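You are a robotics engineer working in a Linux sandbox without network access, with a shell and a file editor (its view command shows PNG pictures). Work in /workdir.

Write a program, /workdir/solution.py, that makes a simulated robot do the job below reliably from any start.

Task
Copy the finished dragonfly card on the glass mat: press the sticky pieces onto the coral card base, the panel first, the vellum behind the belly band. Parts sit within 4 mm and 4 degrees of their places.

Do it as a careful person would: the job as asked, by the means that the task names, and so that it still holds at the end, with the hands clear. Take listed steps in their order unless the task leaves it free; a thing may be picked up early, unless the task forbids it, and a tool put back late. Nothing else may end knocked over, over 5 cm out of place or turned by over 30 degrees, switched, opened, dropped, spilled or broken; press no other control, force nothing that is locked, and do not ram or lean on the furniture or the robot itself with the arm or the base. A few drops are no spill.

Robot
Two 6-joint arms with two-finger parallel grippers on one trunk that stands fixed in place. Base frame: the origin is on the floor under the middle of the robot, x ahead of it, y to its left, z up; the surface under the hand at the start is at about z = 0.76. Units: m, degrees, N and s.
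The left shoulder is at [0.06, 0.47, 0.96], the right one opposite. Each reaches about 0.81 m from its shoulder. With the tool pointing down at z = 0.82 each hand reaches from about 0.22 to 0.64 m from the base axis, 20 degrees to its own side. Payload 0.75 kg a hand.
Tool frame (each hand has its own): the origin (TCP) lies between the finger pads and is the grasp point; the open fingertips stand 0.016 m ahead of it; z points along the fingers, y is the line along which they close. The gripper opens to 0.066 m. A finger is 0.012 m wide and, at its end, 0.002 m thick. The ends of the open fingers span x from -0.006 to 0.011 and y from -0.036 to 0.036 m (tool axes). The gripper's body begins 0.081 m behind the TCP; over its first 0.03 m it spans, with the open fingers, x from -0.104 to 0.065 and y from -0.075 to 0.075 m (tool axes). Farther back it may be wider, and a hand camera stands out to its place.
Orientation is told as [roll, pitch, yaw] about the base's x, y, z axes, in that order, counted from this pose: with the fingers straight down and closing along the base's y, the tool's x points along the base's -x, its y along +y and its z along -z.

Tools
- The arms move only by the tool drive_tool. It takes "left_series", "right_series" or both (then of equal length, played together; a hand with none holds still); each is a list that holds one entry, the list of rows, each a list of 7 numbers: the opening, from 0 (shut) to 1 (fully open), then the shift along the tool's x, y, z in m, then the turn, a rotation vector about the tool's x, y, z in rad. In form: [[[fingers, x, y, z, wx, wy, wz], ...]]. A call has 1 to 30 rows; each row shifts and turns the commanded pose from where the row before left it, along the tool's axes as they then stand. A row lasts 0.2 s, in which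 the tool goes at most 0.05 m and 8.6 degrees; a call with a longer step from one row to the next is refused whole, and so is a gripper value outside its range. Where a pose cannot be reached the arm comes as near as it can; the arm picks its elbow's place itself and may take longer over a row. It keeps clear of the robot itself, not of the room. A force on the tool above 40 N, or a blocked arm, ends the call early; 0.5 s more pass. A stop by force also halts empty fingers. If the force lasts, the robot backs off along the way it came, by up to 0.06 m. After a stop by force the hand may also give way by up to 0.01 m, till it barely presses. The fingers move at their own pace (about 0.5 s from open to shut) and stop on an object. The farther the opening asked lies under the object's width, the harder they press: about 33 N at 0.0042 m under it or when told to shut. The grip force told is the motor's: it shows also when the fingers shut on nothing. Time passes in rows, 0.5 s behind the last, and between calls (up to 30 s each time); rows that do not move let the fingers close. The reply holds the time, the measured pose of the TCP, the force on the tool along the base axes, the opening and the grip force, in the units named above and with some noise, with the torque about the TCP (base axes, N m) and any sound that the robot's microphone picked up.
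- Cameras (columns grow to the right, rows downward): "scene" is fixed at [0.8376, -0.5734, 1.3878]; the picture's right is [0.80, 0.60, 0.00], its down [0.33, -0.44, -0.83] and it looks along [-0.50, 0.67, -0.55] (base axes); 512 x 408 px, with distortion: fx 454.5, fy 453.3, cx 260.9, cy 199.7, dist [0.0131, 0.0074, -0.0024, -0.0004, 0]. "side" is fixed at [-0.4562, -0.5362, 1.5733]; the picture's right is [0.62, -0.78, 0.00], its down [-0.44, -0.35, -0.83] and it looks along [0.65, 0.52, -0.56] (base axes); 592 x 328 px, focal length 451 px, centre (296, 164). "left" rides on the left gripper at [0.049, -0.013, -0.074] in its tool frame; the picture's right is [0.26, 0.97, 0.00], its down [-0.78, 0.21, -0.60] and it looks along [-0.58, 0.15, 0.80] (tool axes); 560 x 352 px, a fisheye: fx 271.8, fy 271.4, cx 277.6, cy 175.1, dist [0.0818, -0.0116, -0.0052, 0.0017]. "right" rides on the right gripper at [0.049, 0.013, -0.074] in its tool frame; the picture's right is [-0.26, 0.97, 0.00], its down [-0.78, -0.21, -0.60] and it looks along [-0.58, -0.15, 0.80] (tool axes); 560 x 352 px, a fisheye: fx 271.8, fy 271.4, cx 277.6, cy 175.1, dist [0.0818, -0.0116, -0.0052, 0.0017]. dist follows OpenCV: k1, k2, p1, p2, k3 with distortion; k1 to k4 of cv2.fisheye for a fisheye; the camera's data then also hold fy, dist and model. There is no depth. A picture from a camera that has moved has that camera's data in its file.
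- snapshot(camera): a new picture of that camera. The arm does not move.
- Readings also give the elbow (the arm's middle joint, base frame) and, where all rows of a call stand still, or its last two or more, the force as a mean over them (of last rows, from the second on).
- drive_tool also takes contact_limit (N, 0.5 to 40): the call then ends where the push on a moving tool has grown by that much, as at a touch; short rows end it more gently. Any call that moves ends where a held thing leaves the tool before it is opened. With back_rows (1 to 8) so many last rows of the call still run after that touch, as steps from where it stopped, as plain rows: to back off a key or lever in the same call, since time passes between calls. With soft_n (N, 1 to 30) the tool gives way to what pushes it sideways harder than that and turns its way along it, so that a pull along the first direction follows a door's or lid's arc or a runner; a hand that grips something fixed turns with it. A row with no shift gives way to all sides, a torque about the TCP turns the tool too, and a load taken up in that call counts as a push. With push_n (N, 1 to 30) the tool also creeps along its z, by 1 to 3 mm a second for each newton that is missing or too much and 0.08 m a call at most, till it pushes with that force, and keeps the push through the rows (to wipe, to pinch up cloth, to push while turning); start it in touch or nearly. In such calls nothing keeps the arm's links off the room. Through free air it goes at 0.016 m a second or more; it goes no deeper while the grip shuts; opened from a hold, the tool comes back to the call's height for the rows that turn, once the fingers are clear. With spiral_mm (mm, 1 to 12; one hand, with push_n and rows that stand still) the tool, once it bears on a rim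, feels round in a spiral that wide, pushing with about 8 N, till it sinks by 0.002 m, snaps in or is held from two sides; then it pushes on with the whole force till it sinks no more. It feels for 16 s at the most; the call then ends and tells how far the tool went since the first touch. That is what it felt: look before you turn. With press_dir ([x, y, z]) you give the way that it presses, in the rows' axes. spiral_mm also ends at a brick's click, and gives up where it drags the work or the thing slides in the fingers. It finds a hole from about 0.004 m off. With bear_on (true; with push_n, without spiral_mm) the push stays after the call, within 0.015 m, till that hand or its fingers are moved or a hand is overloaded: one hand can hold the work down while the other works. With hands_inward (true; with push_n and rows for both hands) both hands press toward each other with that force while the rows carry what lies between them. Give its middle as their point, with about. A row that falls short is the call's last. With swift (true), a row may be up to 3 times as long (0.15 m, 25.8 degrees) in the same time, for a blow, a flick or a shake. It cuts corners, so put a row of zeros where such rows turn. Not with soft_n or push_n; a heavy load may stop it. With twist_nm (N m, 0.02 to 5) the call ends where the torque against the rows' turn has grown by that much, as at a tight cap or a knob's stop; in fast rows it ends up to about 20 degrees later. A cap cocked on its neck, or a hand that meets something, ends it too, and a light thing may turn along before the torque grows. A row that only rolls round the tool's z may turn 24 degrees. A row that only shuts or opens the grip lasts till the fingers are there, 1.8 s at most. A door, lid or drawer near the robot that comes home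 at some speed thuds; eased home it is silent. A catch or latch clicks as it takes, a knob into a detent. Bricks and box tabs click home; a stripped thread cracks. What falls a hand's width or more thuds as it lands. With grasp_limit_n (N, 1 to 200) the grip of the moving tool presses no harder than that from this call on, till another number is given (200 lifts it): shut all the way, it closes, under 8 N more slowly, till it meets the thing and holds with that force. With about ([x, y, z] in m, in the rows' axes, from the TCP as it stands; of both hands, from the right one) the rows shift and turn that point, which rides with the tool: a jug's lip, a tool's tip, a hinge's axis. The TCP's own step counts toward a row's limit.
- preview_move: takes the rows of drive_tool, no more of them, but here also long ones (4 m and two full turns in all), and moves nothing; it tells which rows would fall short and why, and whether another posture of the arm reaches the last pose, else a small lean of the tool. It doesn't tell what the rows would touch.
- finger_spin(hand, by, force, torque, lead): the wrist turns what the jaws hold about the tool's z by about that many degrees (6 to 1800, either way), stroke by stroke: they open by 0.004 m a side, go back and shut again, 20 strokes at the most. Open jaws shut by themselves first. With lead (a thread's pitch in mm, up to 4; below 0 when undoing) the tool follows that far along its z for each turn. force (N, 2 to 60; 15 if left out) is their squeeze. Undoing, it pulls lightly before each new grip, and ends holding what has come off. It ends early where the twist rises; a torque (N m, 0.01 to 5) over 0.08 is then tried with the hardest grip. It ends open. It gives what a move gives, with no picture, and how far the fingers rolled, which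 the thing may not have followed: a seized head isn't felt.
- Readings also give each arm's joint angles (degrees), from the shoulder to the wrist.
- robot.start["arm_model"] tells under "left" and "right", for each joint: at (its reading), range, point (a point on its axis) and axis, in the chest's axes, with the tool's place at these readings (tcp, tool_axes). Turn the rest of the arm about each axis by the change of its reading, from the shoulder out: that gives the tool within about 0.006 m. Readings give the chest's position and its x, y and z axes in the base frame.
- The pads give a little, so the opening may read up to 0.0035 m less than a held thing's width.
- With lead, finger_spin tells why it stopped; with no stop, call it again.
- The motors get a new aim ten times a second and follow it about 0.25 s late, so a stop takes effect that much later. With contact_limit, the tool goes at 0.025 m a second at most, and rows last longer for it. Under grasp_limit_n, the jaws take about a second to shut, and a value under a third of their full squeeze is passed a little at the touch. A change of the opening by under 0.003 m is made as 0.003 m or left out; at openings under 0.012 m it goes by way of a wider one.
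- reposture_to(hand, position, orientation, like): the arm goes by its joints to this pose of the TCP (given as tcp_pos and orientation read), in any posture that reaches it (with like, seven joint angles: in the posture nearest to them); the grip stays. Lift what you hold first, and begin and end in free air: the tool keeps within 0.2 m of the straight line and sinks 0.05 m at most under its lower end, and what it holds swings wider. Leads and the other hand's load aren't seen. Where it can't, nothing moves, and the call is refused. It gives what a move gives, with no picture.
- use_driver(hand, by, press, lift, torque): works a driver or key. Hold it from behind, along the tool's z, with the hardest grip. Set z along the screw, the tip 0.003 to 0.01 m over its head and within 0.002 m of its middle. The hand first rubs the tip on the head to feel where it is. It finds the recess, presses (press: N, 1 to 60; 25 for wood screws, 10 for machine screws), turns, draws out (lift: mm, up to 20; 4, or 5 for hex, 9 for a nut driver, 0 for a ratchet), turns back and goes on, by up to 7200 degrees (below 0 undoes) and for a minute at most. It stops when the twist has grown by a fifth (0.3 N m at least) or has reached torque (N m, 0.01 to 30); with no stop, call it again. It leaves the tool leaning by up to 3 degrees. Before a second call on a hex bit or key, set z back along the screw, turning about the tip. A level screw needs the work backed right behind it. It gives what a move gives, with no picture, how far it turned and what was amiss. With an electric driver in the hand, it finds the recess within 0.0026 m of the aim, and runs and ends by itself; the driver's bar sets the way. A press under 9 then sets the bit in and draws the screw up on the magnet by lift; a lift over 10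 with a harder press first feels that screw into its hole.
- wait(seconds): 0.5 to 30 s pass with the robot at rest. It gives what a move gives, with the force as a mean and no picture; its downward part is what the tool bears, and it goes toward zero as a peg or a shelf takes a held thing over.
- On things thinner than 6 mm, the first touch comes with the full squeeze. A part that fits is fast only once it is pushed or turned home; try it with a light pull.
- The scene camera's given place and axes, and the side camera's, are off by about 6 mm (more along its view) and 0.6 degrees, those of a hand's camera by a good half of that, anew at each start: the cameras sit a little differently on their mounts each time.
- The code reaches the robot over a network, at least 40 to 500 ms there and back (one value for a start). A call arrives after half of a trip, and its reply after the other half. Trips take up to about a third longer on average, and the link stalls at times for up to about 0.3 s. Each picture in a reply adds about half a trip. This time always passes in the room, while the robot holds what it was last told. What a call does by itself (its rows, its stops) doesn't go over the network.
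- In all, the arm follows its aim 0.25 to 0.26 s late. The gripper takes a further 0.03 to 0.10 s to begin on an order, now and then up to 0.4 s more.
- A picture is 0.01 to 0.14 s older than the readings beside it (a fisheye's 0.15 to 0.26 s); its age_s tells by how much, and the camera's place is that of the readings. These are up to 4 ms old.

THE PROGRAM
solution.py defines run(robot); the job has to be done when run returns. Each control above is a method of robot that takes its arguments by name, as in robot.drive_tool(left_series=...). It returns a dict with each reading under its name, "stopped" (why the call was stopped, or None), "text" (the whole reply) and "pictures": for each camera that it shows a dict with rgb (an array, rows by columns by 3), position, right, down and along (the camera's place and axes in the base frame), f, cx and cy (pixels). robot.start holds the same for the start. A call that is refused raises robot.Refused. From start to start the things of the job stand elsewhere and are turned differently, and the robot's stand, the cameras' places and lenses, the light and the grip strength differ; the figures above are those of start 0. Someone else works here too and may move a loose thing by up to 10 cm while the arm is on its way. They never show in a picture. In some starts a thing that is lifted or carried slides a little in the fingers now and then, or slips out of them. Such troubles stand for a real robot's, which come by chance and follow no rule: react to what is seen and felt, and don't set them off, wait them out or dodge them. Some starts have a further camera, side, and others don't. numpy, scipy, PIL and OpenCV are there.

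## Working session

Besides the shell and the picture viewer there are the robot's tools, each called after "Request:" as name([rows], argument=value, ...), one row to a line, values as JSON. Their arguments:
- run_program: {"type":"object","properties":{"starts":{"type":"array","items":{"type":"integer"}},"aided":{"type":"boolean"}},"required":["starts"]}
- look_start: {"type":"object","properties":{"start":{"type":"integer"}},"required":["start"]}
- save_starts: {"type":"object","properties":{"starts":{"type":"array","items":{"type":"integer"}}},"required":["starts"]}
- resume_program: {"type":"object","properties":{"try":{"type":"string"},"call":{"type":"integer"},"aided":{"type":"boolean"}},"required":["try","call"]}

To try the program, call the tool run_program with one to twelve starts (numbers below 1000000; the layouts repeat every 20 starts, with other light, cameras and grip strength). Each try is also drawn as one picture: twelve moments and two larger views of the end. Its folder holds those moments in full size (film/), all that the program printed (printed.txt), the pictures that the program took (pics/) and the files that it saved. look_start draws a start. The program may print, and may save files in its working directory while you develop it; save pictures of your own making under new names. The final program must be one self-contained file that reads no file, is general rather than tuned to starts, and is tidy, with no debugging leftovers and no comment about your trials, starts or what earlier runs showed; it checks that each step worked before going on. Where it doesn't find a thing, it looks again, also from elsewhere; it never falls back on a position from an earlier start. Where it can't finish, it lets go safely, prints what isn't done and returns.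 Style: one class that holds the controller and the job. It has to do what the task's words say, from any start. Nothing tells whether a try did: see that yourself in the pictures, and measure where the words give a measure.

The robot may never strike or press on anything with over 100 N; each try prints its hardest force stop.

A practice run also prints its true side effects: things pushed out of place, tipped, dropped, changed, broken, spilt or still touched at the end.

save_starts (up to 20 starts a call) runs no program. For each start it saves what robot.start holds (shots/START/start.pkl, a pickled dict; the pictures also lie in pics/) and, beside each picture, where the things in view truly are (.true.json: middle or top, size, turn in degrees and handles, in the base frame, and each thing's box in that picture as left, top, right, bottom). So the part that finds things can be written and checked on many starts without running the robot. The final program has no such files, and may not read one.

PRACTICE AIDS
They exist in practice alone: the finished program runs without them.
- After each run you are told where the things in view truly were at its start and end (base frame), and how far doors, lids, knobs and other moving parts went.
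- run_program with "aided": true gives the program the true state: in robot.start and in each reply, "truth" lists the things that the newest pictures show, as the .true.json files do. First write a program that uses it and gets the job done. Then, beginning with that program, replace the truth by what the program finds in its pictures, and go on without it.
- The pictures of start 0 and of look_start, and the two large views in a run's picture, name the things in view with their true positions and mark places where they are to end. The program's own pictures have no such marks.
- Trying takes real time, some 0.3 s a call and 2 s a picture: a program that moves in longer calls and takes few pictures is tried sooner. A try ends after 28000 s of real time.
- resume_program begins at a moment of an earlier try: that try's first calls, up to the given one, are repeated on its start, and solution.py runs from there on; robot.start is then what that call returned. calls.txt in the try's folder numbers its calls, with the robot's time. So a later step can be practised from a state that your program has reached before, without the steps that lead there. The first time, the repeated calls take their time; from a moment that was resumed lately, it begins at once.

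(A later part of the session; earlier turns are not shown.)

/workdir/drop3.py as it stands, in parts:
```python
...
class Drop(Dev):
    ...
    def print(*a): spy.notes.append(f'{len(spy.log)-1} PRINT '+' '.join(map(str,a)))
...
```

Request:
run_program(starts=[33,34,35,36,37,39,41,42,43,44,45,46], aided=true)

```text
start 33: the program ran to its end; ended at 1410 s after 624 calls; force stops 0; side effects: none; picture: runs/062_start33/film.png
truly, at the start (base frame, m): embossed coral panel middle [0.369, 0.197, 0.799], turned -90.0 degrees; vellum strip middle [0.284, -0.247, 0.782], turned -93.0 degrees; pearled belly band middle [0.339, -0.25, 0.783], turned -93.0 degrees; sentiment label middle [0.391, -0.308, 0.783], turned -93.0 degrees; die-cut butterfly middle [0.303, -0.346, 0.784], turned -93.0 degrees; small dragonfly middle [0.44, -0.309, 0.784], turned -93.0 degrees; large dragonfly middle [0.418, -0.203, 0.784], turned -93.0 degrees; coral card base middle [0.385, 0.0, 0.777], turned -90.0 degrees; card platform middle [0.385, 0.0, 0.769], turned -90.0 degrees; yellow blending tool middle [0.56, -0.355, 0.796], turned -90.0 degrees; wooden stamp middle [0.535, -0.455, 0.772], turned -82.0 degrees; panel board middle [0.369, 0.197, 0.779], turned -90.0 degrees; topper board middle [0.359, -0.251, 0.771], turned -93.0 degrees; wooden stamp middle [0.6, -0.44, 0.772], turned -96.0 degrees; pink blending tool middle [0.63, -0.355, 0.796], turned -90.0 degrees; coral dye pad lid middle [0.606, -0.244, 0.778], turned -66.0 degrees
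truly, at the end (base frame, m): embossed coral panel middle [0.369, 0.197, 0.799], turned -90.0 degrees; vellum strip middle [0.342, 0.048, 0.775], turned -90.0 degrees; pearled belly band middle [0.336, 0.0, 0.78], turned -89.0 degrees; sentiment label middle [0.432, -0.032, 0.779], turned -90.0 degrees; die-cut butterfly middle [0.325, -0.273, 0.77], turned -79.0 degrees; small dragonfly middle [0.432, -0.176, 0.775], turned -73.0 degrees; large dragonfly middle [0.384, -0.094, 0.769], turned -94.0 degrees; topper board middle [0.364, -0.25, 0.771], turned -93.0 degrees; yellow blending tool middle [0.56, -0.355, 0.796], turned -90.0 degrees; panel board middle [0.369, 0.197, 0.779], turned -90.0 degrees; pink dye pad lid middle [0.589, -0.207, 0.778], turned -66.0 degrees; pink dye ink pad middle [0.589, -0.207, 0.773], turned -66.0 degrees; coral dye pad lid middle [0.606, -0.244, 0.778], turned -66.0 degrees; coral dye ink pad middle [0.606, -0.244, 0.773], turned -66.0 degrees; coral card base middle [0.385, 0.001, 0.777], turned -90.0 degrees; card platform middle [0.385, 0.001, 0.769], turned -90.0 degrees
truly, parts that move: orange card flap turns from 0 (shut) to 178 (open) degrees: -0 at the start, -0 to -0 on the way, -0 at the end; peach card blank front turns from 0 (shut) to 178 (open) degrees: 2.4 at the start, 2.4 to 2.4 on the way, 2.4 at the end; leaf folder flap turns from 0 (shut) to 178 (open) degrees: -0 at the start, -0 to -0 on the way, -0 at the end
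625 calls band z0.778 t45 @49 OK**dddd | large z0.77 t22 @174 FAILED t to its placedddd | label z0.777 t16 @330 OK* | label z0.77 t19 @353 OK* | small z0.776 t28 @401 FAILED not to be seenddd | butte z0.776 t45 @486 FAILED t to its placedddd

start 34: the program ran to its end; ended at 1167 s after 478 calls; force stops 0; side effects: none; picture: runs/062_start34/film.png
truly, at the start (base frame, m): embossed coral panel middle [0.382, 0.209, 0.799], turned -89.0 degrees; vellum strip middle [0.273, -0.213, 0.782], turned -91.0 degrees; pearled belly band middle [0.328, -0.214, 0.783], turned -91.0 degrees; sentiment label middle [0.382, -0.269, 0.783], turned -91.0 degrees; die-cut butterfly middle [0.297, -0.312, 0.784], turned -91.0 degrees; small dragonfly middle [0.431, -0.268, 0.784], turned -91.0 degrees; large dragonfly middle [0.405, -0.163, 0.784], turned -91.0 degrees; coral card base middle [0.385, 0.0, 0.777], turned -90.0 degrees; card platform middle [0.385, 0.0, 0.769], turned -90.0 degrees; topper board middle [0.348, -0.214, 0.771], turned -91.0 degrees; panel board middle [0.382, 0.209, 0.779], turned -89.0 degrees; yellow blending tool middle [0.56, -0.355, 0.796], turned -90.0 degrees; pink dye pad lid middle [0.599, -0.213, 0.778], turned -65.0 degrees; wooden stamp middle [0.535, -0.455, 0.772], turned -82.0 degrees; pink dye ink pad middle [0.599, -0.213, 0.773], turned -65.0 degrees; coral dye pad lid middle [0.617, -0.25, 0.778], turned -65.0 degrees
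truly, at the end (base frame, m): embossed coral panel middle [0.382, 0.209, 0.799], turned -89.0 degrees; vellum strip middle [0.34, 0.047, 0.774], turned -90.0 degrees; pearled belly band middle [0.339, 0.001, 0.779], turned -90.0 degrees; sentiment label middle [0.372, -0.143, 0.769], turned -53.0 degrees; die-cut butterfly middle [0.308, -0.253, 0.771], turned -65.0 degrees; small dragonfly middle [0.407, -0.136, 0.774], turned -58.0 degrees; large dragonfly middle [0.355, 0.03, 0.78], turned -88.0 degrees; topper board middle [0.344, -0.214, 0.771], turned -92.0 degrees; panel board middle [0.382, 0.209, 0.779], turned -89.0 degrees; yellow blending tool middle [0.56, -0.355, 0.796], turned -90.0 degrees; coral card base middle [0.385, 0.0, 0.777], turned -90.0 degrees; card platform middle [0.385, 0.0, 0.769], turned -90.0 degrees; pink dye pad lid middle [0.599, -0.213, 0.778], turned -65.0 degrees; pink dye ink pad middle [0.599, -0.213, 0.773], turned -65.0 degrees; coral dye pad lid middle [0.617, -0.25, 0.778], turned -65.0 degrees; coral dye ink pad middle [0.617, -0.25, 0.773], turned -65.0 degrees
truly, parts that move: orange card flap turns from 0 (shut) to 178 (open) degrees: -0 at the start, -0 to -0 on the way, -0 at the end; peach card blank front turns from 0 (shut) to 178 (open) degrees: 2.4 at the start, 2.4 to 2.4 on the way, 2.4 at the end; leaf folder flap turns from 0 (shut) to 178 (open) degrees: -0 at the start, -0 to -0 on the way, -0 at the end; dragonfly greeting card front turns from 0 (shut) to 178 (open) degrees: -0 at the start, -0 to -0 on the way, -0 at the end
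479 calls band z0.778 t11 @49 OK* | large z0.77 t6 @91 OK* | label z0.769 t180 @133 FAILED not to be seend | small z0.77 t0 @197 OK* | small z0.776 t28 @220 FAILED not to be seenddd | butte z0.776 t43 @312 OK**d | butte z0.776 t55 @389 FAILED t to its placedddd

start 35: the program ran to its end; ended at 1105 s after 516 calls; force stops 0; side effects: dc small is still touched; picture: runs/062_start35/film.png
truly, at the start (base frame, m): embossed coral panel middle [0.368, 0.329, 0.799], turned -93.0 degrees; vellum strip middle [0.282, -0.134, 0.782], turned -90.0 degrees; pearled belly band middle [0.337, -0.134, 0.783], turned -90.0 degrees; sentiment label middle [0.392, -0.189, 0.783], turned -90.0 degrees; die-cut butterfly middle [0.307, -0.232, 0.784], turned -90.0 degrees; small dragonfly middle [0.441, -0.186, 0.784], turned -90.0 degrees; large dragonfly middle [0.413, -0.082, 0.784], turned -90.0 degrees; topper board middle [0.357, -0.134, 0.771], turned -90.0 degrees; coral card base middle [0.385, 0.1, 0.777], turned -90.0 degrees; card platform middle [0.385, 0.1, 0.769], turned -90.0 degrees; pink dye pad lid middle [0.588, -0.115, 0.778], turned -65.0 degrees; yellow blending tool middle [0.56, -0.255, 0.796], turned -90.0 degrees; pink dye ink pad middle [0.588, -0.115, 0.773], turned -65.0 degrees; coral dye pad lid middle [0.605, -0.152, 0.778], turned -65.0 degrees; coral dye ink pad middle [0.605, -0.152, 0.773], turned -65.0 degrees; panel board middle [0.368, 0.329, 0.779], turned -93.0 degrees
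truly, at the end (base frame, m): embossed coral panel middle [0.368, 0.329, 0.799], turned -93.0 degrees; vellum strip middle [0.34, 0.147, 0.774], turned -90.0 degrees; pearled belly band middle [0.338, 0.096, 0.779], turned -87.0 degrees; sentiment label middle [0.397, -0.157, 0.775], turned -65.0 degrees; die-cut butterfly middle [0.306, -0.227, 0.784], turned -90.0 degrees; small dragonfly middle [0.309, -0.196, 0.828], turned -122.0 degrees; large dragonfly middle [0.362, -0.123, 0.77], turned -112.0 degrees; topper board middle [0.356, -0.129, 0.771], turned -90.0 degrees; panel board middle [0.368, 0.329, 0.779], turned -93.0 degrees; yellow blending tool middle [0.56, -0.255, 0.796], turned -90.0 degrees; wooden stamp middle [0.535, -0.355, 0.772], turned -82.0 degrees; pink dye pad lid middle [0.588, -0.115, 0.778], turned -65.0 degrees; pink dye ink pad middle [0.588, -0.115, 0.773], turned -65.0 degrees; coral dye pad lid middle [0.605, -0.152, 0.778], turned -65.0 degrees; coral dye ink pad middle [0.605, -0.152, 0.773], turned -65.0 degrees; coral card base middle [0.385, 0.1, 0.777], turned -90.0 degrees
truly, parts that move: orange card flap turns from 0 (shut) to 178 (open) degrees: -0 at the start, -0 to -0 on the way, -0 at the end; leaf folder flap turns from 0 (shut) to 178 (open) degrees: -0 at the start, -0 to -0 on the way, -0 at the end; dragonfly greeting card front turns from 0 (shut) to 178 (open) degrees: -0 at the start, -0 to -0 on the way, -0 at the end
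517 calls band z0.776 t7 @48 OK* | large z0.781 t32 @90 FAILED t to its placedddd | label z0.781 t24 @268 FAILED t to its placedddd | small z0.772 t34 @396 FAILED not to be seend | None FAILED t to its place

start 36: the program ran to its end; ended at 1351 s after 557 calls; force stops 0; side effects: none; picture: runs/062_start36/film.png
truly, at the start (base frame, m): embossed coral panel middle [0.366, 0.215, 0.799], turned -95.0 degrees; vellum strip middle [0.283, -0.253, 0.782], turned -90.0 degrees; pearled belly band middle [0.338, -0.253, 0.783], turned -90.0 degrees; sentiment label middle [0.394, -0.308, 0.783], turned -90.0 degrees; die-cut butterfly middle [0.309, -0.351, 0.784], turned -90.0 degrees; small dragonfly middle [0.442, -0.305, 0.784], turned -90.0 degrees; large dragonfly middle [0.414, -0.201, 0.784], turned -90.0 degrees; topper board middle [0.358, -0.253, 0.771], turned -90.0 degrees; coral card base middle [0.385, 0.0, 0.777], turned -90.0 degrees; card platform middle [0.385, 0.0, 0.769], turned -90.0 degrees; yellow blending tool middle [0.56, -0.355, 0.796], turned -90.0 degrees; wooden stamp middle [0.535, -0.455, 0.772], turned -82.0 degrees; panel board middle [0.366, 0.215, 0.779], turned -95.0 degrees; pink blending tool middle [0.63, -0.355, 0.796], turned -90.0 degrees; wooden stamp middle [0.6, -0.44, 0.772], turned -96.0 degrees; coral dye pad lid middle [0.617, -0.242, 0.778], turned -65.0 degrees
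truly, at the end (base frame, m): embossed coral panel middle [0.366, 0.215, 0.799], turned -95.0 degrees; vellum strip middle [0.341, 0.052, 0.774], turned -90.0 degrees; pearled belly band middle [0.343, 0.021, 0.779], turned -92.0 degrees; sentiment label middle [0.396, -0.214, 0.769], turned -86.0 degrees; die-cut butterfly middle [0.402, -0.085, 0.762], turned -65.0 degrees; small dragonfly middle [0.399, -0.029, 0.78], turned -89.0 degrees; large dragonfly middle [0.358, 0.037, 0.781], turned -90.0 degrees; coral card base middle [0.385, 0.003, 0.777], turned -90.0 degrees; card platform middle [0.386, 0.002, 0.769], turned -90.0 degrees; topper board middle [0.355, -0.251, 0.771], turned -90.0 degrees; pink dye pad lid middle [0.6, -0.205, 0.778], turned -65.0 degrees; pink dye ink pad middle [0.6, -0.205, 0.773], turned -65.0 degrees; orange card flap middle [0.644, -0.073, 0.768], turned to -0.0 degrees (shut 0.0, open 178.0); panel board middle [0.366, 0.215, 0.779], turned -95.0 degrees; coral dye pad lid middle [0.617, -0.242, 0.778], turned -65.0 degrees; coral dye ink pad middle [0.617, -0.242, 0.773], turned -65.0 degrees
truly, parts that move: peach card blank front turns from 0 (shut) to 178 (open) degrees: 2.4 at the start, 2.4 to 2.4 on the way, 2.4 at the end; leaf folder flap turns from 0 (shut) to 178 (open) degrees: -0 at the start, -0 to -0 on the way, -0 at the end; orange card flap turns from 0 (shut) to 178 (open) degrees: -0 at the start, -0 to -0 on the way, -0 at the end; dragonfly greeting card front turns from 0 (shut) to 178 (open) degrees: -0 at the start, -0 to -0 on the way, -0 at the end
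558 calls band z0.774 t5 @53 OK* | large z0.77 t6 @96 OK* | label z0.769 t0 @137 OK* | label z0.782 t26 @160 FAILED not to be seendddd | small z0.77 t0 @323 OK* | small z0.77 t0 @347 OK* | butte z0.77 t0 @393 OK**dddd | butte z0.769 t51 @507 FAILED t to its placed

start 37: the program ran to its end; ended at 1116 s after 565 calls; force stops 0; side effects: none; picture: runs/062_start37/film.png
truly, at the start (base frame, m): embossed coral panel middle [0.367, 0.274, 0.799], turned -90.0 degrees; vellum strip middle [0.287, -0.173, 0.782], turned -83.0 degrees; pearled belly band middle [0.341, -0.167, 0.783], turned -83.0 degrees; sentiment label middle [0.402, -0.215, 0.783], turned -83.0 degrees; die-cut butterfly middle [0.323, -0.268, 0.784], turned -83.0 degrees; small dragonfly middle [0.451, -0.206, 0.784], turned -83.0 degrees; large dragonfly middle [0.411, -0.106, 0.784], turned -83.0 degrees; coral card base middle [0.385, 0.1, 0.777], turned -90.0 degrees; card platform middle [0.385, 0.1, 0.769], turned -90.0 degrees; topper board middle [0.361, -0.164, 0.771], turned -83.0 degrees; panel board middle [0.367, 0.274, 0.779], turned -90.0 degrees; yellow blending tool middle [0.56, -0.255, 0.796], turned -90.0 degrees; wooden stamp middle [0.535, -0.355, 0.772], turned -82.0 degrees; pink dye pad lid middle [0.593, -0.107, 0.778], turned -65.0 degrees; coral dye pad lid middle [0.61, -0.144, 0.778], turned -65.0 degrees; pink dye ink pad middle [0.593, -0.107, 0.773], turned -65.0 degrees
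truly, at the end (base frame, m): embossed coral panel middle [0.367, 0.274, 0.799], turned -90.0 degrees; vellum strip middle [0.331, 0.136, 0.771], turned -90.0 degrees; pearled belly band middle [0.337, 0.098, 0.78], turned -90.0 degrees; sentiment label middle [0.435, 0.063, 0.779], turned -90.0 degrees; die-cut butterfly middle [0.443, 0.129, 0.78], turned -91.0 degrees; small dragonfly middle [0.419, -0.096, 0.77], turned -89.0 degrees; large dragonfly middle [0.348, -0.005, 0.762], turned -82.0 degrees; coral card base middle [0.385, 0.1, 0.777], turned -90.0 degrees; card platform middle [0.385, 0.1, 0.769], turned -90.0 degrees; panel board middle [0.367, 0.274, 0.779], turned -90.0 degrees; orange card flap middle [0.635, 0.026, 0.768], turned to -0.0 degrees (shut 0.0, open 178.0); dragonfly greeting card front middle [0.693, 0.151, 0.771], turned to -0.0 degrees (shut 0.0, open 178.0); dragonfly greeting card middle [0.693, 0.151, 0.769], turned -83.0 degrees; glass craft mat middle [0.693, 0.1, 0.763], turned -89.0 degrees; orange greeting card middle [0.677, 0.014, 0.767], turned -109.0 degrees; pink dye pad lid middle [0.593, -0.107, 0.778], turned -65.0 degrees
truly, parts that move: orange card flap turns from 0 (shut) to 178 (open) degrees: -0 at the start, -0 to -0 on the way, -0 at the end; dragonfly greeting card front turns from 0 (shut) to 178 (open) degrees: -0 at the start, -0 to -0 on the way, -0 at the end; leaf folder flap turns from 0 (shut) to 178 (open) degrees: -0 at the start, -0 to -0 on the way, -0 at the end
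566 calls band z0.774 t5 @46 OK* | large z0.768 t18 @91 FAILED not to be seen | label z0.779 t20 @148 OK*d | label z0.769 t0 @189 BADHOLD**** | small z0.77 t0 @282 BADHOLD* | small z0.77 t0 @305 FAILED t to its place | butte z0.77 t0 @505 BADHOLD* | butte z0.77 t0 @533 BADHOLD*

start 39: the program ran to its end; ended at 1202 s after 556 calls; force stops 0; side effects: none; picture: runs/062_start39/film.png
truly, at the start (base frame, m): embossed coral panel middle [0.351, 0.301, 0.799], turned -87.0 degrees; vellum strip middle [0.291, -0.188, 0.782], turned -84.0 degrees; pearled belly band middle [0.346, -0.183, 0.783], turned -84.0 degrees; sentiment label middle [0.406, -0.232, 0.783], turned -84.0 degrees; die-cut butterfly middle [0.326, -0.284, 0.784], turned -84.0 degrees; small dragonfly middle [0.455, -0.225, 0.784], turned -84.0 degrees; large dragonfly middle [0.417, -0.124, 0.784], turned -84.0 degrees; coral card base middle [0.385, 0.1, 0.777], turned -90.0 degrees; card platform middle [0.385, 0.1, 0.769], turned -90.0 degrees; topper board middle [0.366, -0.181, 0.771], turned -84.0 degrees; panel board middle [0.351, 0.301, 0.779], turned -87.0 degrees; yellow blending tool middle [0.56, -0.255, 0.796], turned -90.0 degrees; pink dye pad lid middle [0.589, -0.107, 0.778], turned -66.0 degrees; wooden stamp middle [0.535, -0.355, 0.772], turned -82.0 degrees; coral dye pad lid middle [0.606, -0.144, 0.778], turned -66.0 degrees; pink dye ink pad middle [0.589, -0.107, 0.773], turned -66.0 degrees
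truly, at the end (base frame, m): embossed coral panel middle [0.351, 0.301, 0.799], turned -87.0 degrees; vellum strip middle [0.337, 0.147, 0.776], turned -90.0 degrees; pearled belly band middle [0.342, 0.103, 0.779], turned -89.0 degrees; sentiment label middle [0.418, -0.121, 0.769], turned -108.0 degrees; die-cut butterfly middle [0.334, -0.192, 0.77], turned -69.0 degrees; small dragonfly middle [0.392, 0.072, 0.78], turned -90.0 degrees; large dragonfly middle [0.356, 0.131, 0.78], turned -89.0 degrees; topper board middle [0.379, -0.175, 0.771], turned -86.0 degrees; panel board middle [0.351, 0.301, 0.779], turned -87.0 degrees; yellow blending tool middle [0.56, -0.255, 0.796], turned -90.0 degrees; pink dye pad lid middle [0.589, -0.107, 0.778], turned -66.0 degrees; pink dye ink pad middle [0.589, -0.107, 0.773], turned -66.0 degrees; wooden stamp middle [0.535, -0.355, 0.772], turned -82.0 degrees; coral dye pad lid middle [0.606, -0.144, 0.778], turned -66.0 degrees; coral dye ink pad middle [0.606, -0.144, 0.773], turned -66.0 degrees; coral card base middle [0.386, 0.102, 0.777], turned -90.0 degrees
truly, parts that move: leaf folder flap turns from 0 (shut) to 178 (open) degrees: -0 at the start, -0 to -0 on the way, -0 at the end; flower folder flap turns from 0 (shut) to 178 (open) degrees: -0 at the start, -0 to -0 on the way, -0 at the end; orange card flap turns from 0 (shut) to 178 (open) degrees: -0 at the start, -0 to -0 on the way, -0 at the end; dragonfly greeting card front turns from 0 (shut) to 178 (open) degrees: -0 at the start, -0 to -0 on the way, -0 at the end
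557 calls band z0.766 t5 @55 OK* | large z0.772 t28 @101 OK*d | label z0.774 t48 @162 OK*d | label z0.769 t0 @216 FAILED t to its placedddd | small z0.784 t0 @342 OK* | small z0.784 t0 @362 OK* | butte z0.762 t0 @408 BADHOLD**dddd | butte z0.77 t0 @521 FAILED t to its placedd

start 41: the program ran to its end; ended at 1095 s after 534 calls; force stops 0; side effects: none; picture: runs/062_start41/film.png
truly, at the start (base frame, m): embossed coral panel middle [0.385, 0.287, 0.799], turned -83.0 degrees; vellum strip middle [0.281, -0.165, 0.782], turned -86.0 degrees; pearled belly band middle [0.336, -0.161, 0.783], turned -86.0 degrees; sentiment label middle [0.395, -0.212, 0.783], turned -86.0 degrees; die-cut butterfly middle [0.313, -0.261, 0.784], turned -86.0 degrees; small dragonfly middle [0.444, -0.206, 0.784], turned -86.0 degrees; large dragonfly middle [0.408, -0.104, 0.784], turned -86.0 degrees; topper board middle [0.356, -0.159, 0.771], turned -86.0 degrees; coral card base middle [0.385, 0.1, 0.777], turned -90.0 degrees; card platform middle [0.385, 0.1, 0.769], turned -90.0 degrees; panel board middle [0.385, 0.287, 0.779], turned -83.0 degrees; yellow blending tool middle [0.56, -0.255, 0.796], turned -90.0 degrees; pink dye pad lid middle [0.591, -0.115, 0.778], turned -67.0 degrees; pink dye ink pad middle [0.591, -0.115, 0.773], turned -67.0 degrees; coral dye pad lid middle [0.607, -0.152, 0.778], turned -67.0 degrees; coral dye ink pad middle [0.607, -0.152, 0.773], turned -67.0 degrees
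truly, at the end (base frame, m): embossed coral panel middle [0.385, 0.287, 0.799], turned -83.0 degrees; vellum strip middle [0.337, 0.141, 0.771], turned -89.0 degrees; pearled belly band middle [0.34, 0.098, 0.781], turned -90.0 degrees; sentiment label middle [0.431, 0.066, 0.779], turned -89.0 degrees; die-cut butterfly middle [0.35, -0.124, 0.77], turned -67.0 degrees; small dragonfly middle [0.395, 0.069, 0.78], turned -91.0 degrees; large dragonfly middle [0.353, 0.127, 0.78], turned -89.0 degrees; topper board middle [0.355, -0.158, 0.771], turned -86.0 degrees; panel board middle [0.385, 0.287, 0.779], turned -83.0 degrees; pink dye pad lid middle [0.591, -0.115, 0.778], turned -67.0 degrees; pink dye ink pad middle [0.591, -0.115, 0.773], turned -67.0 degrees; coral card base middle [0.385, 0.1, 0.777], turned -90.0 degrees; card platform middle [0.385, 0.1, 0.769], turned -90.0 degrees; yellow blending tool middle [0.56, -0.255, 0.796], turned -90.0 degrees; coral dye pad lid middle [0.607, -0.152, 0.778], turned -67.0 degrees; coral dye ink pad middle [0.607, -0.152, 0.773], turned -67.0 degrees
truly, parts that move: leaf folder flap turns from 0 (shut) to 178 (open) degrees: -0 at the start, -0 to -0 on the way, -0 at the end; orange card flap turns from 0 (shut) to 178 (open) degrees: -0 at the start, -0 to -0 on the way, -0 at the end; dragonfly greeting card front turns from 0 (shut) to 178 (open) degrees: -0 at the start, -0 to -0 on the way, -0 at the end
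535 calls band z0.775 t11 @47 OK* | large z0.77 t21 @93 OK*ddd | label z0.761 t0 @183 BADHOLD** | label z0.776 t15 @234 OK* | small z0.775 t28 @273 OK*dd | small z0.77 t0 @333 OK* | butte z0.77 t0 @379 OK* | butte z0.77 t0 @405 FAILED t to its placedddd

start 42: the program ran to its end; ended at 1311 s after 652 calls; force stops 0; side effects: none; picture: runs/062_start42/film.png
truly, at the start (base frame, m): embossed coral panel middle [0.349, 0.212, 0.799], turned -92.0 degrees; vellum strip middle [0.289, -0.234, 0.782], turned -91.0 degrees; pearled belly band middle [0.344, -0.235, 0.783], turned -91.0 degrees; sentiment label middle [0.398, -0.29, 0.783], turned -91.0 degrees; die-cut butterfly middle [0.312, -0.333, 0.784], turned -91.0 degrees; small dragonfly middle [0.447, -0.288, 0.784], turned -91.0 degrees; large dragonfly middle [0.42, -0.184, 0.784], turned -91.0 degrees; topper board middle [0.364, -0.235, 0.771], turned -91.0 degrees; coral card base middle [0.385, 0.0, 0.777], turned -90.0 degrees; card platform middle [0.385, 0.0, 0.769], turned -90.0 degrees; yellow blending tool middle [0.56, -0.355, 0.796], turned -90.0 degrees; pink dye pad lid middle [0.584, -0.213, 0.778], turned -66.0 degrees; coral dye pad lid middle [0.6, -0.25, 0.778], turned -66.0 degrees; pink dye ink pad middle [0.584, -0.213, 0.773], turned -66.0 degrees; coral dye ink pad middle [0.6, -0.25, 0.773], turned -66.0 degrees; panel board middle [0.349, 0.212, 0.779], turned -92.0 degrees
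truly, at the end (base frame, m): embossed coral panel middle [0.349, 0.212, 0.799], turned -92.0 degrees; vellum strip middle [0.344, 0.053, 0.775], turned -89.0 degrees; pearled belly band middle [0.343, 0.006, 0.779], turned -90.0 degrees; sentiment label middle [0.432, -0.028, 0.779], turned -84.0 degrees; die-cut butterfly middle [0.394, -0.085, 0.762], turned -69.0 degrees; small dragonfly middle [0.421, -0.197, 0.776], turned -77.0 degrees; large dragonfly middle [0.446, -0.091, 0.772], turned -106.0 degrees; coral card base middle [0.387, 0.005, 0.777], turned -89.0 degrees; card platform middle [0.387, 0.005, 0.769], turned -89.0 degrees; topper board middle [0.366, -0.234, 0.771], turned -91.0 degrees; pink dye pad lid middle [0.584, -0.213, 0.778], turned -66.0 degrees; pink dye ink pad middle [0.584, -0.213, 0.773], turned -66.0 degrees; orange card flap middle [0.629, -0.081, 0.768], turned to -0.0 degrees (shut 0.0, open 178.0); panel board middle [0.349, 0.212, 0.779], turned -92.0 degrees; coral dye pad lid middle [0.6, -0.25, 0.778], turned -66.0 degrees; coral dye ink pad middle [0.6, -0.25, 0.773], turned -66.0 degrees
truly, parts that move: orange card flap turns from 0 (shut) to 178 (open) degrees: -0 at the start, -0 to -0 on the way, -0 at the end; leaf folder flap turns from 0 (shut) to 178 (open) degrees: -0 at the start, -0 to -0 on the way, -0 at the end; dragonfly greeting card front turns from 0 (shut) to 178 (open) degrees: -0 at the start, -0 to -0 on the way, -0 at the end
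653 calls band z0.776 t37 @49 OK*dddd | large z0.773 t10 @157 FAILED t to its placedddd | label z0.769 t0 @325 OK* | label z0.775 t12 @351 OK* | small z0.777 t42 @393 FAILED t to its placedddd | butte z0.764 t26 @514 FAILED t to its placedddd

start 43: the program ran to its end; ended at 1080 s after 474 calls; force stops 0; side effects: none; picture: runs/062_start43/film.png
truly, at the start (base frame, m): embossed coral panel middle [0.361, 0.217, 0.799], turned -93.0 degrees; vellum strip middle [0.291, -0.24, 0.782], turned -82.0 degrees; pearled belly band middle [0.345, -0.233, 0.783], turned -82.0 degrees; sentiment label middle [0.407, -0.28, 0.783], turned -82.0 degrees; die-cut butterfly middle [0.329, -0.334, 0.784], turned -82.0 degrees; small dragonfly middle [0.455, -0.27, 0.784], turned -82.0 degrees; large dragonfly middle [0.413, -0.171, 0.784], turned -82.0 degrees; yellow blending tool middle [0.56, -0.355, 0.796], turned -90.0 degrees; wooden stamp middle [0.535, -0.455, 0.772], turned -82.0 degrees; pink blending tool middle [0.63, -0.355, 0.796], turned -90.0 degrees; wooden stamp middle [0.6, -0.44, 0.772], turned -96.0 degrees; coral card base middle [0.385, 0.0, 0.777], turned -90.0 degrees; card platform middle [0.385, 0.0, 0.769], turned -90.0 degrees; coral dye pad lid middle [0.6, -0.243, 0.778], turned -67.0 degrees; topper board middle [0.365, -0.23, 0.771], turned -82.0 degrees; coral dye ink pad middle [0.6, -0.243, 0.773], turned -67.0 degrees
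truly, at the end (base frame, m): embossed coral panel middle [0.361, 0.217, 0.799], turned -93.0 degrees; vellum strip middle [0.334, 0.048, 0.774], turned -90.0 degrees; pearled belly band middle [0.341, 0.0, 0.779], turned -90.0 degrees; sentiment label middle [0.472, -0.093, 0.767], turned -134.0 degrees; die-cut butterfly middle [0.359, -0.238, 0.776], turned -80.0 degrees; small dragonfly middle [0.429, -0.148, 0.773], turned -72.0 degrees; large dragonfly middle [0.357, 0.029, 0.78], turned -90.0 degrees; topper board middle [0.367, -0.228, 0.771], turned -82.0 degrees; pink dye pad lid middle [0.584, -0.206, 0.778], turned -67.0 degrees; panel board middle [0.361, 0.217, 0.779], turned -93.0 degrees; pink dye ink pad middle [0.584, -0.206, 0.773], turned -67.0 degrees; yellow blending tool middle [0.56, -0.355, 0.796], turned -90.0 degrees; coral card base middle [0.385, 0.0, 0.777], turned -90.0 degrees; card platform middle [0.385, 0.0, 0.769], turned -90.0 degrees; coral dye pad lid middle [0.6, -0.243, 0.778], turned -67.0 degrees; coral dye ink pad middle [0.6, -0.243, 0.773], turned -67.0 degrees
truly, parts that move: orange card flap turns from 0 (shut) to 178 (open) degrees: -0 at the start, -0 to -0 on the way, -0 at the end; peach card blank front turns from 0 (shut) to 178 (open) degrees: 2.4 at the start, 2.4 to 2.4 on the way, 2.4 at the end; dragonfly greeting card front turns from 0 (shut) to 178 (open) degrees: -0 at the start, -0 to -0 on the way, -0 at the end; leaf folder flap turns from 0 (shut) to 178 (open) degrees: -0 at the start, -0 to -0 on the way, -0 at the end
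475 calls band z0.775 t11 @42 OK* | large z0.775 t15 @84 OK* | label z0.777 t17 @124 OK* | label z0.775 t12 @148 FAILED not to be seendd | small z0.773 t50 @212 FAILED t to its placedddd | butte z0.776 t46 @370 FAILED t to its placedddd

start 44: the program ran to its end; ended at 962 s after 444 calls; force stops 0; side effects: none; picture: runs/062_start44/film.png
truly, at the start (base frame, m): embossed coral panel middle [0.421, 0.171, 0.799], turned -90.0 degrees; vellum strip middle [0.335, -0.246, 0.782], turned -92.0 degrees; pearled belly band middle [0.39, -0.248, 0.783], turned -92.0 degrees; sentiment label middle [0.443, -0.304, 0.783], turned -92.0 degrees; die-cut butterfly middle [0.357, -0.345, 0.784], turned -92.0 degrees; small dragonfly middle [0.492, -0.303, 0.784], turned -92.0 degrees; large dragonfly middle [0.467, -0.198, 0.784], turned -92.0 degrees; coral card base middle [0.435, 0.0, 0.777], turned -90.0 degrees; card platform middle [0.435, 0.0, 0.769], turned -90.0 degrees; panel board middle [0.421, 0.171, 0.779], turned -90.0 degrees; topper board middle [0.41, -0.248, 0.771], turned -92.0 degrees; yellow blending tool middle [0.61, -0.355, 0.796], turned -90.0 degrees; wooden stamp middle [0.585, -0.455, 0.772], turned -82.0 degrees; pink dye pad lid middle [0.651, -0.215, 0.778], turned -66.0 degrees; pink dye ink pad middle [0.651, -0.215, 0.773], turned -66.0 degrees; coral dye pad lid middle [0.667, -0.253, 0.778], turned -66.0 degrees
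truly, at the end (base frame, m): embossed coral panel middle [0.421, 0.171, 0.799], turned -90.0 degrees; vellum strip middle [0.394, 0.035, 0.771], turned -90.0 degrees; pearled belly band middle [0.389, -0.001, 0.78], turned -89.0 degrees; sentiment label middle [0.467, -0.212, 0.769], turned -81.0 degrees; die-cut butterfly middle [0.489, 0.032, 0.78], turned -89.0 degrees; small dragonfly middle [0.485, -0.205, 0.782], turned -92.0 degrees; large dragonfly middle [0.404, 0.029, 0.781], turned -88.0 degrees; coral card base middle [0.435, 0.0, 0.777], turned -90.0 degrees; card platform middle [0.435, 0.0, 0.769], turned -90.0 degrees; panel board middle [0.421, 0.171, 0.779], turned -90.0 degrees; orange card flap middle [0.697, -0.084, 0.768], turned to -0.0 degrees (shut 0.0, open 178.0); dragonfly greeting card front middle [0.759, 0.04, 0.771], turned to -0.0 degrees (shut 0.0, open 178.0); dragonfly greeting card middle [0.759, 0.04, 0.769], turned -85.0 degrees; glass craft mat middle [0.757, -0.012, 0.763], turned -90.0 degrees; orange greeting card middle [0.739, -0.097, 0.767], turned -111.0 degrees; topper board middle [0.416, -0.245, 0.771], turned -91.0 degrees
truly, parts that move: orange card flap turns from 0 (shut) to 178 (open) degrees: -0 at the start, -0 to -0 on the way, -0 at the end; peach card blank front turns from 0 (shut) to 178 (open) degrees: 2.4 at the start, 2.4 to 2.4 on the way, 2.4 at the end; dragonfly greeting card front turns from 0 (shut) to 178 (open) degrees: -0 at the start, -0 to -0 on the way, -0 at the end
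445 calls band z0.773 t4 @47 OK* | large z0.776 t19 @89 OK** | label z0.77 t19 @149 OK* | label z0.774 t45 @170 FAILED t to its placedddd | small z0.782 t50 @348 FAILED not to be seen | butte z0.784 t0 @399 BADHOLD* | butte z0.784 t0 @419 BADHOLD*

start 45: the program ran to its end; ended at 1488 s after 640 calls; force stops 0; side effects: none; picture: runs/062_start45/film.png
truly, at the start (base frame, m): embossed coral panel middle [0.362, 0.301, 0.799], turned -93.0 degrees; vellum strip middle [0.291, -0.137, 0.782], turned -91.0 degrees; pearled belly band middle [0.346, -0.138, 0.783], turned -91.0 degrees; sentiment label middle [0.4, -0.195, 0.783], turned -91.0 degrees; die-cut butterfly middle [0.314, -0.236, 0.784], turned -91.0 degrees; small dragonfly middle [0.449, -0.193, 0.784], turned -91.0 degrees; large dragonfly middle [0.424, -0.089, 0.784], turned -91.0 degrees; topper board middle [0.366, -0.139, 0.771], turned -91.0 degrees; coral card base middle [0.385, 0.1, 0.777], turned -90.0 degrees; card platform middle [0.385, 0.1, 0.769], turned -90.0 degrees; panel board middle [0.362, 0.301, 0.779], turned -93.0 degrees; yellow blending tool middle [0.56, -0.255, 0.796], turned -90.0 degrees; pink dye pad lid middle [0.581, -0.122, 0.778], turned -66.0 degrees; pink dye ink pad middle [0.581, -0.122, 0.773], turned -66.0 degrees; coral dye pad lid middle [0.598, -0.159, 0.778], turned -66.0 degrees; coral dye ink pad middle [0.598, -0.159, 0.773], turned -66.0 degrees
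truly, at the end (base frame, m): embossed coral panel middle [0.362, 0.301, 0.799], turned -93.0 degrees; vellum strip middle [0.344, 0.149, 0.774], turned -90.0 degrees; pearled belly band middle [0.341, 0.103, 0.779], turned -90.0 degrees; sentiment label middle [0.422, -0.092, 0.769], turned -91.0 degrees; die-cut butterfly middle [0.311, -0.214, 0.77], turned -113.0 degrees; small dragonfly middle [0.405, 0.013, 0.769], turned -91.0 degrees; large dragonfly middle [0.358, 0.129, 0.78], turned -90.0 degrees; topper board middle [0.375, -0.128, 0.771], turned -91.0 degrees; panel board middle [0.362, 0.301, 0.779], turned -93.0 degrees; yellow blending tool middle [0.56, -0.255, 0.796], turned -90.0 degrees; wooden stamp middle [0.535, -0.355, 0.772], turned -82.0 degrees; pink dye pad lid middle [0.581, -0.122, 0.778], turned -66.0 degrees; coral dye pad lid middle [0.598, -0.159, 0.778], turned -66.0 degrees; coral dye ink pad middle [0.598, -0.159, 0.773], turned -66.0 degrees; coral card base middle [0.386, 0.102, 0.777], turned -90.0 degrees; card platform middle [0.386, 0.102, 0.769], turned -90.0 degrees
truly, parts that move: leaf folder flap turns from 0 (shut) to 178 (open) degrees: -0 at the start, -0 to -0 on the way, -0 at the end; flower folder flap turns from 0 (shut) to 178 (open) degrees: -0 at the start, -0 to -0 on the way, -0 at the end; orange card flap turns from 0 (shut) to 178 (open) degrees: -0 at the start, -0 to -0 on the way, -0 at the end; dragonfly greeting card front turns from 0 (shut) to 178 (open) degrees: -0 at the start, -0 to -0 on the way, -0 at the end
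641 calls band z0.775 t11 @51 OK* | large z0.772 t10 @94 OK*ddd | label z0.769 t0 @174 FAILED t to its placedddd | small z0.77 t34 @347 FAILED t to its placedddd | butte z0.775 t41 @498 FAILED t to its placedddd

start 46: the program ran to its end; ended at 1219 s after 547 calls; force stops 0; side effects: none; picture: runs/062_start46/film.png
truly, at the start (base frame, m): embossed coral panel middle [0.377, 0.312, 0.799], turned -90.0 degrees; vellum strip middle [0.284, -0.157, 0.782], turned -90.0 degrees; pearled belly band middle [0.339, -0.157, 0.783], turned -90.0 degrees; sentiment label middle [0.394, -0.212, 0.783], turned -90.0 degrees; die-cut butterfly middle [0.31, -0.255, 0.784], turned -90.0 degrees; small dragonfly middle [0.443, -0.209, 0.784], turned -90.0 degrees; large dragonfly middle [0.415, -0.105, 0.784], turned -90.0 degrees; coral card base middle [0.385, 0.1, 0.777], turned -90.0 degrees; card platform middle [0.385, 0.1, 0.769], turned -90.0 degrees; panel board middle [0.377, 0.312, 0.779], turned -90.0 degrees; topper board middle [0.359, -0.157, 0.771], turned -90.0 degrees; orange card flap middle [0.637, 0.015, 0.768], turned to -0.0 degrees (shut 0.0, open 178.0); yellow blending tool middle [0.56, -0.255, 0.796], turned -90.0 degrees; dragonfly greeting card front middle [0.696, 0.141, 0.771], turned to -0.0 degrees (shut 0.0, open 178.0); dragonfly greeting card middle [0.696, 0.14, 0.769], turned -84.0 degrees; glass craft mat middle [0.696, 0.089, 0.763], turned -89.0 degrees
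truly, at the end (base frame, m): embossed coral panel middle [0.377, 0.312, 0.799], turned -90.0 degrees; vellum strip middle [0.341, 0.149, 0.775], turned -89.0 degrees; pearled belly band middle [0.342, 0.102, 0.779], turned -88.0 degrees; sentiment label middle [0.402, -0.096, 0.769], turned -95.0 degrees; die-cut butterfly middle [0.353, -0.125, 0.774], turned -69.0 degrees; small dragonfly middle [0.395, 0.068, 0.78], turned -89.0 degrees; large dragonfly middle [0.355, 0.134, 0.78], turned -89.0 degrees; topper board middle [0.361, -0.156, 0.771], turned -90.0 degrees; panel board middle [0.377, 0.312, 0.779], turned -90.0 degrees; coral card base middle [0.387, 0.103, 0.777], turned -89.0 degrees; card platform middle [0.387, 0.103, 0.769], turned -89.0 degrees; pink dye pad lid middle [0.594, -0.117, 0.778], turned -65.0 degrees; pink dye ink pad middle [0.594, -0.117, 0.773], turned -65.0 degrees; yellow blending tool middle [0.56, -0.255, 0.796], turned -90.0 degrees; coral dye pad lid middle [0.611, -0.154, 0.778], turned -65.0 degrees; coral dye ink pad middle [0.611, -0.154, 0.773], turned -65.0 degrees
truly, parts that move: orange card flap turns from 0 (shut) to 178 (open) degrees: -0 at the start, -0 to -0 on the way, -0 at the end; dragonfly greeting card front turns from 0 (shut) to 178 (open) degrees: -0 at the start, -0 to -0 on the way, -0 at the end; leaf folder flap turns from 0 (shut) to 178 (open) degrees: -0 at the start, -0 to -0 on the way, -0 at the end; flower folder flap turns from 0 (shut) to 178 (open) degrees: -0 at the start, -0 to -0 on the way, -0 at the end
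548 calls band z0.777 t8 @50 OK* | large z0.77 t22 @94 OK**dddd | label z0.769 t0 @222 OK* | label z0.769 t180 @246 FAILED not to be seen | small z0.767 t25 @287 BADHOLD**** | small z0.775 t24 @366 OK* | butte z0.776 t47 @416 FAILED t to its placedddd
```

```bash
cd /workdir && for s in 33 34 36 41 45; do echo == $s; grep -h -A30 "DRAW" runs/062_start$s/notes.txt | grep "DRAW\|DREW\|stroke\|STOPPED" | awk '!s[$0]++' | python -c "
import sys,re
o=''
for l in sys.stdin:
    l=l.strip()
    if 'DRAW' in l: print(o); o=re.sub(r'DRAW (\w{5})\w*( dragonfly)?',r'\1',l)
    elif 'stroke' in l: o+=' |'+l.split('stroke')[1]
    elif 'DREW' in l: o+=' => '+l[l.index('['):].split('T')[0]+l.split()[-1]
    else: o+=l
print(o)"; done
```

```text
== 33

56 DRAW band [-15.6 9.0] T[0.333, -0.191, 0.778] -94.0 t45 | [-15.6 9.0 -12.3] [-11.8 9.3 -10.4] [7.6, 3.6, -0.1] => [1.0 0.0 0.0] t47
70 DRAW band [-12.7 12.7] T[0.332, -0.191, 0.777] -101.0 t37 | [-12.7 12.7 -11.3] [-10.5 11.6 -9.3] [6.2, 4.8, -1.8] => [2.0 1.0 1.0] t44
85 DRAW band [-15.6 9.0] T[0.334, -0.19, 0.778] -97.0 t44 | [-15.6 9.0 -12.9] [-13.5 9.3 -11.1] [7.2, 3.7, -3.1] => [0.0 1.0 0.0] t46
101 DRAW band [-15.6 9.0] T[0.334, -0.189, 0.778] -98.0 t46 | [-15.6 9.0 -12.7] [-14.2 9.6 -11.2] [6.3, 4.4, -2.9] => [2.0 0.0 1.0] t52
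181 large [-3.1 -11.6] T[0.38, -0.089, 0.77] -94.0 t22 | [-3.1 -11.6 -13.1] [-1.4 -7.3 -5.4] [6.8, 7.9, 1.1] => [1.0 -1.0 0.0] t22
194 large [-3.1 -11.6] T[0.381, -0.09, 0.77] -95.0 t22 | [-3.1 -11.6 -12.9] [-1.3 -6.9 -4.9] [7.0, 9.6, 0.9] => [0.0 -1.0 0.0] t21
208 large [-0.0 -12.0] T[0.381, -0.091, 0.77] -95.0 t21 | [0.0 -12.0 -12.8] [1.3 -7.5 -4.9] [5.7, 8.1, 1.7] => [1.0 -1.0 0.0] t21
225 large [8.5 -8.5] T[0.382, -0.092, 0.77] -95.0 t21 | [8.5 -8.5 -11.5] [10.4 -6.6 -1.7] [-1.4, 0.0, 0.4] => [2.0 0.0 0.0] t21
408 small [0.0 18.0] T[0.427, -0.179, 0.776] -93.0 t28 | [-0.0 18.0 -11.2] [2.0 18.9 -11.2] [-8.3, -6.8, 2.9] => [2.0 2.0 0.0] t26
425 small [0.0 18.0] T[0.429, -0.177, 0.776] -86.0 t26 | [-0.0 18.0 -11.0] [0.9 18.0 -10.8] [-9.8, -7.2, 3.4] => [1.0 2.0 -1.0] t27
443 small [4.7 17.4] T[0.43, -0.175, 0.775] -83.0 t27 | [4.7 17.4 -11.5] [5.6 18.3 -12.1] [-9.0, -5.8, 1.6] => [-2.0 0.0 0.0] t68
494 butte [-16.0 -27.7] T[0.327, -0.273, 0.776] -93.0 t45 | [-16.0 -27.7 -5.7] [-16.5 -25.9 -6.6] [6.4, 5.5, -5.5] => [-6.0 1.0 -6.0] t0
508 butte [-8.3 -30.9] T[0.321, -0.272, 0.77] -79.0 t0 | [-8.3 -30.9 -5.6] [-9.5 -28.6 -4.6] [5.8, 3.3, -6.6] => [0.0 0.0 0.0] t0
521 butte [-8.3 -30.9] T[0.321, -0.272, 0.77] -79.0 t0 | [-8.3 -30.9 -5.4] [-9.9 -29.6 -5.1] [7.3, 4.5, -4.6] => [0.0 -1.0 0.0] t0
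537 butte [-8.3 -30.9] T[0.321, -0.273, 0.77] -79.0 t0 | [-8.3 -30.9 -5.0] [-10.2 -30.2 -4.5] [7.0, 5.2, -5.4] => [0.0 0.0 0.0] t0
== 34

150 label [-8.5 8.5] T[0.39, -0.176, 0.769] -88.0 t180 | [-8.5 8.5 -3.1] [-5.8 7.9 0.0] [7.3, 3.8, -0.9] => [-1.0 12.0 17.0] t165
227 small [0.0 18.0] T[0.406, -0.14, 0.776] -91.0 t28 | [-0.0 18.0 -12.2] [1.5 18.8 -10.6] [-8.5, -8.8, 3.8] => [1.0 3.0 0.0] t26
244 small [9.0 15.6] T[0.407, -0.137, 0.776] -90.0 t26 | [9.0 15.6 -11.7] [10.6 15.3 -11.4] [-9.1, -8.7, 1.6] => [3.0 2.0 -1.0] t26
259 small [0.0 18.0] T[0.41, -0.135, 0.775] -67.0 t26 | [-0.0 18.0 -11.5] [0.9 19.4 -10.7] [-10.5, -9.4, 1.6] => [-1.0 0.0 -1.0] t61
328 butte [-15.6 -9.0] T[0.331, -0.264, 0.776] -89.0 t43 | [-15.6 -9.0 -10.0] [-15.5 -8.0 -9.3] [7.5, 5.6, -3.9] => [-6.0 -5.0 -5.0] t14364 STOPPED stopped in row 7 (right hand): the held thing left the tool; the commanded pose is now the measured one
396 butte [-12.0 -20.8] T[0.315, -0.251, 0.776] -80.0 t55 | [-12.0 -20.8 -8.1] [-14.5 -20.5 -9.3] [6.6, 5.9, -6.8] => [-4.0 0.0 -5.0] t10
411 butte [-12.0 -20.8] T[0.311, -0.251, 0.771] -58.0 t10 | [-12.0 -20.8 -6.3] [-12.5 -19.4 -6.4] [7.3, 5.3, -5.4] => [0.0 -1.0 -1.0] t0
427 butte [-12.0 -20.8] T[0.311, -0.252, 0.77] -58.0 t0 | [-12.0 -20.8 -5.6] [-13.9 -19.9 -6.5] [8.0, 5.6, -6.2] => [0.0 0.0 0.0] t0
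442 butte [-12.0 -20.8] T[0.311, -0.252, 0.77] -58.0 t0 | [-12.0 -20.8 -5.3] [-14.0 -20.2 -6.4] [7.8, 4.6, -6.0] => [0.0 0.0 0.0] t0
== 36

167 label [-15.6 -9.0] T[0.416, -0.213, 0.782] -87.0 t26 | [-15.6 -9.0 -16.7] [-13.9 -8.2 -10.5] [7.0, 3.4, -1.2] => [-8.0 -2.0 -7.0] t90
199 label [-15.6 9.0] T[0.408, -0.215, 0.775] -86.0 t90 | [-15.6 9.0 -19.0] [-3.5 10.8 0.2] [11.4, 6.5, 6.3] => [0.0 0.0 0.0] t90
218 label [-0.0 -12.0] T[0.408, -0.215, 0.775] -86.0 t90 | [0.0 -12.0 -19.9] [1.6 -0.5 -0.4] [5.6, 13.9, 7.2] => [0.0 0.0 0.0] t90
245 label [-6.0 -10.4] T[0.408, -0.215, 0.775] -86.0 t90 | [-6.0 -10.4 -20.0] [0.1 -0.4 -0.3] [6.6, 11.6, 8.8] => [0.0 0.0 0.0] t90
400 butte [12.0 0.0] T[0.365, -0.215, 0.77] -91.0 t0 | [12.0 0.0 -7.3] [11.9 1.6 -6.7] [-8.2, -4.6, 3.1] => [-1.0 1.0 0.0] t0
414 butte [12.0 0.0] T[0.364, -0.214, 0.77] -91.0 t0 | [12.0 0.0 -6.0] [12.7 0.8 -6.1] [-7.7, -5.4, 2.9] => [0.0 0.0 0.0] t0
431 butte [12.0 0.0] T[0.364, -0.214, 0.77] -88.0 t0 | [12.0 0.0 -5.9] [11.8 -0.1 -5.8] [-7.4, -4.6, 4.6] => [0.0 0.0 0.0] t0
447 butte [12.0 0.0] T[0.364, -0.214, 0.77] -90.0 t0 | [12.0 0.0 -7.6] [12.4 0.7 -7.8] [-8.3, -5.0, 4.0] => [0.0 0.0 0.0] t0
522 butte [-9.0 -15.6] T[0.405, -0.08, 0.769] -76.0 t51 | [-9.0 -15.6 -15.0] [-8.9 -13.9 -11.3] [7.2, 8.8, -3.9] => [-3.0 -5.0 -7.0] t0
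== 41

100 large [-4.7 -17.4] T[0.376, 0.009, 0.77] -84.0 t21 | [-4.7 -17.4 -12.3] [-3.6 -14.3 -6.3] [8.3, 13.0, -0.8] => [0.0 -5.0 -1.0] t19
117 large [-0.0 -12.0] T[0.376, 0.004, 0.769] -83.0 t19 | [-0.0 -12.0 -12.0] [0.9 -8.3 -5.3] [8.6, 13.3, -2.1] => [1.0 -2.0 0.0] t19
132 large [-6.0 -10.4] T[0.377, 0.002, 0.769] -83.0 t19 | [-6.0 -10.4 -12.6] [-3.1 -7.0 -5.3] [9.5, 14.6, -1.4] => [-1.0 -2.0 -1.0] t18
280 small [0.0 12.0] T[0.432, -0.189, 0.775] -87.0 t28 | [-0.0 12.0 -11.6] [3.0 13.2 -8.4] [-5.9, -6.6, 5.5] => [1.0 3.0 0.0] t27
297 small [6.0 10.4] T[0.433, -0.186, 0.775] -86.0 t27 | [6.0 10.4 -11.2] [6.5 11.0 -11.1] [-10.3, -7.9, 3.1] => [-2.0 3.0 -5.0] t5
412 butte [11.6 3.1] T[0.352, -0.126, 0.77] -69.0 t0 | [11.6 3.1 -7.4] [11.8 3.1 -7.1] [-6.6, -6.5, 2.3] => [0.0 2.0 1.0] t5
426 butte [11.6 3.1] T[0.352, -0.124, 0.771] -68.0 t5 | [11.6 3.1 -7.8] [11.3 2.8 -7.9] [-9.0, -7.3, 4.1] => [0.0 0.0 -1.0] t4
442 butte [11.6 3.1] T[0.352, -0.124, 0.77] -68.0 t4 | [11.6 3.1 -8.4] [12.5 2.9 -8.3] [-7.8, -7.5, 1.8] => [0.0 0.0 0.0] t4
456 butte [12.0 0.0] T[0.352, -0.124, 0.77] -68.0 t4 | [12.0 0.0 -8.3] [11.4 -0.0 -8.2] [-8.8, -6.8, 4.6] => [0.0 0.0 0.0] t4
== 45

101 large [10.4 6.0] T[0.403, -0.003, 0.772] -91.0 t10 | [10.4 6.0 -14.4] [10.1 6.5 -12.2] [-10.6, -12.2, 5.3] => [-3.0 -2.0 -7.0] t10
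116 large [8.5 8.5] T[0.4, -0.005, 0.765] -83.0 t10 | [8.5 8.5 -7.0] [8.8 9.8 -5.0] [-11.0, -13.3, 2.7] => [1.0 0.0 0.0] t10
130 large [-8.5 8.5] T[0.401, -0.005, 0.765] -81.0 t10 | [-8.5 8.5 -7.0] [-5.3 8.6 -2.3] [-6.5, -11.6, 4.6] => [0.0 0.0 2.0] t11
181 label [-10.4 -6.0] T[0.415, -0.103, 0.769] -92.0 t0 | [-10.4 -6.0 -2.4] [-11.0 -5.7 -2.5] [8.8, 8.1, -3.7] => [0.0 0.0 0.0] t0
199 label [-8.5 -8.5] T[0.415, -0.103, 0.769] -92.0 t0 | [-8.5 -8.5 -3.0] [-7.3 -9.5 -3.0] [8.9, 8.1, -4.9] => [0.0 0.0 0.0] t0
216 label [-10.4 -6.0] T[0.415, -0.103, 0.769] -92.0 t0 | [-10.4 -6.0 -3.0] [-7.7 -4.1 -1.0] [8.1, 7.2, -3.6] => [0.0 0.0 0.0] t0
230 label [-10.4 -6.0] T[0.415, -0.103, 0.769] -92.0 t0 | [-10.4 -6.0 -3.3] [-8.1 -5.0 -0.5] [9.2, 7.5, -3.2] => [0.0 0.0 0.0] t0
362 small [3.1 -11.6] T[0.4, 0.017, 0.77] -91.0 t34 | [3.1 -11.6 -13.4] [4.7 -8.9 -6.1] [8.9, 12.5, -1.5] => [1.0 -1.0 0.0] t33
381 small [6.0 -10.4] T[0.401, 0.016, 0.77] -91.0 t33 | [6.0 -10.4 -20.7] [7.9 -7.3 -11.3] [9.9, 13.1, -0.7] => [2.0 -1.0 0.0] t32
394 small [6.0 -10.4] T[0.403, 0.015, 0.77] -90.0 t32 | [6.0 -10.4 -19.5] [7.1 -6.9 -11.2] [11.9, 14.5, -2.0] => [1.0 0.0 -1.0] t31
421 small [6.0 -10.4] T[0.404, 0.015, 0.769] -90.0 t31 | [6.0 -10.4 -20.1] [6.9 -5.5 -10.0] [9.3, 12.3, -0.1] => [1.0 -1.0 0.0] t30
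505 butte [8.5 8.5] T[0.319, -0.217, 0.775] -82.0 t41 | [8.5 8.5 -13.3] [10.1 9.7 -12.7] [-6.2, -5.8, 3.1] => [-5.0 2.0 0.0] t38
523 butte [11.6 3.1] T[0.314, -0.215, 0.775] -100.0 t38 | [11.6 3.1 -13.9] [11.6 4.6 -12.9] [-7.2, -5.0, 5.0] => [-5.0 -1.0 -5.0] t0
541 butte [17.4 4.7] T[0.309, -0.216, 0.77] -117.0 t0 | [17.4 4.7 -9.0] [18.0 7.2 -7.7] [-7.8, -4.2, 5.6] => [0.0 0.0 0.0] t0
559 butte [0.0 12.0] T[0.309, -0.216, 0.77] -118.0 t0 | [0.0 12.0 -9.1] [2.8 14.0 -7.6] [-6.9, -5.5, 6.7] => [-1.0 -1.0 0.0] t0
```

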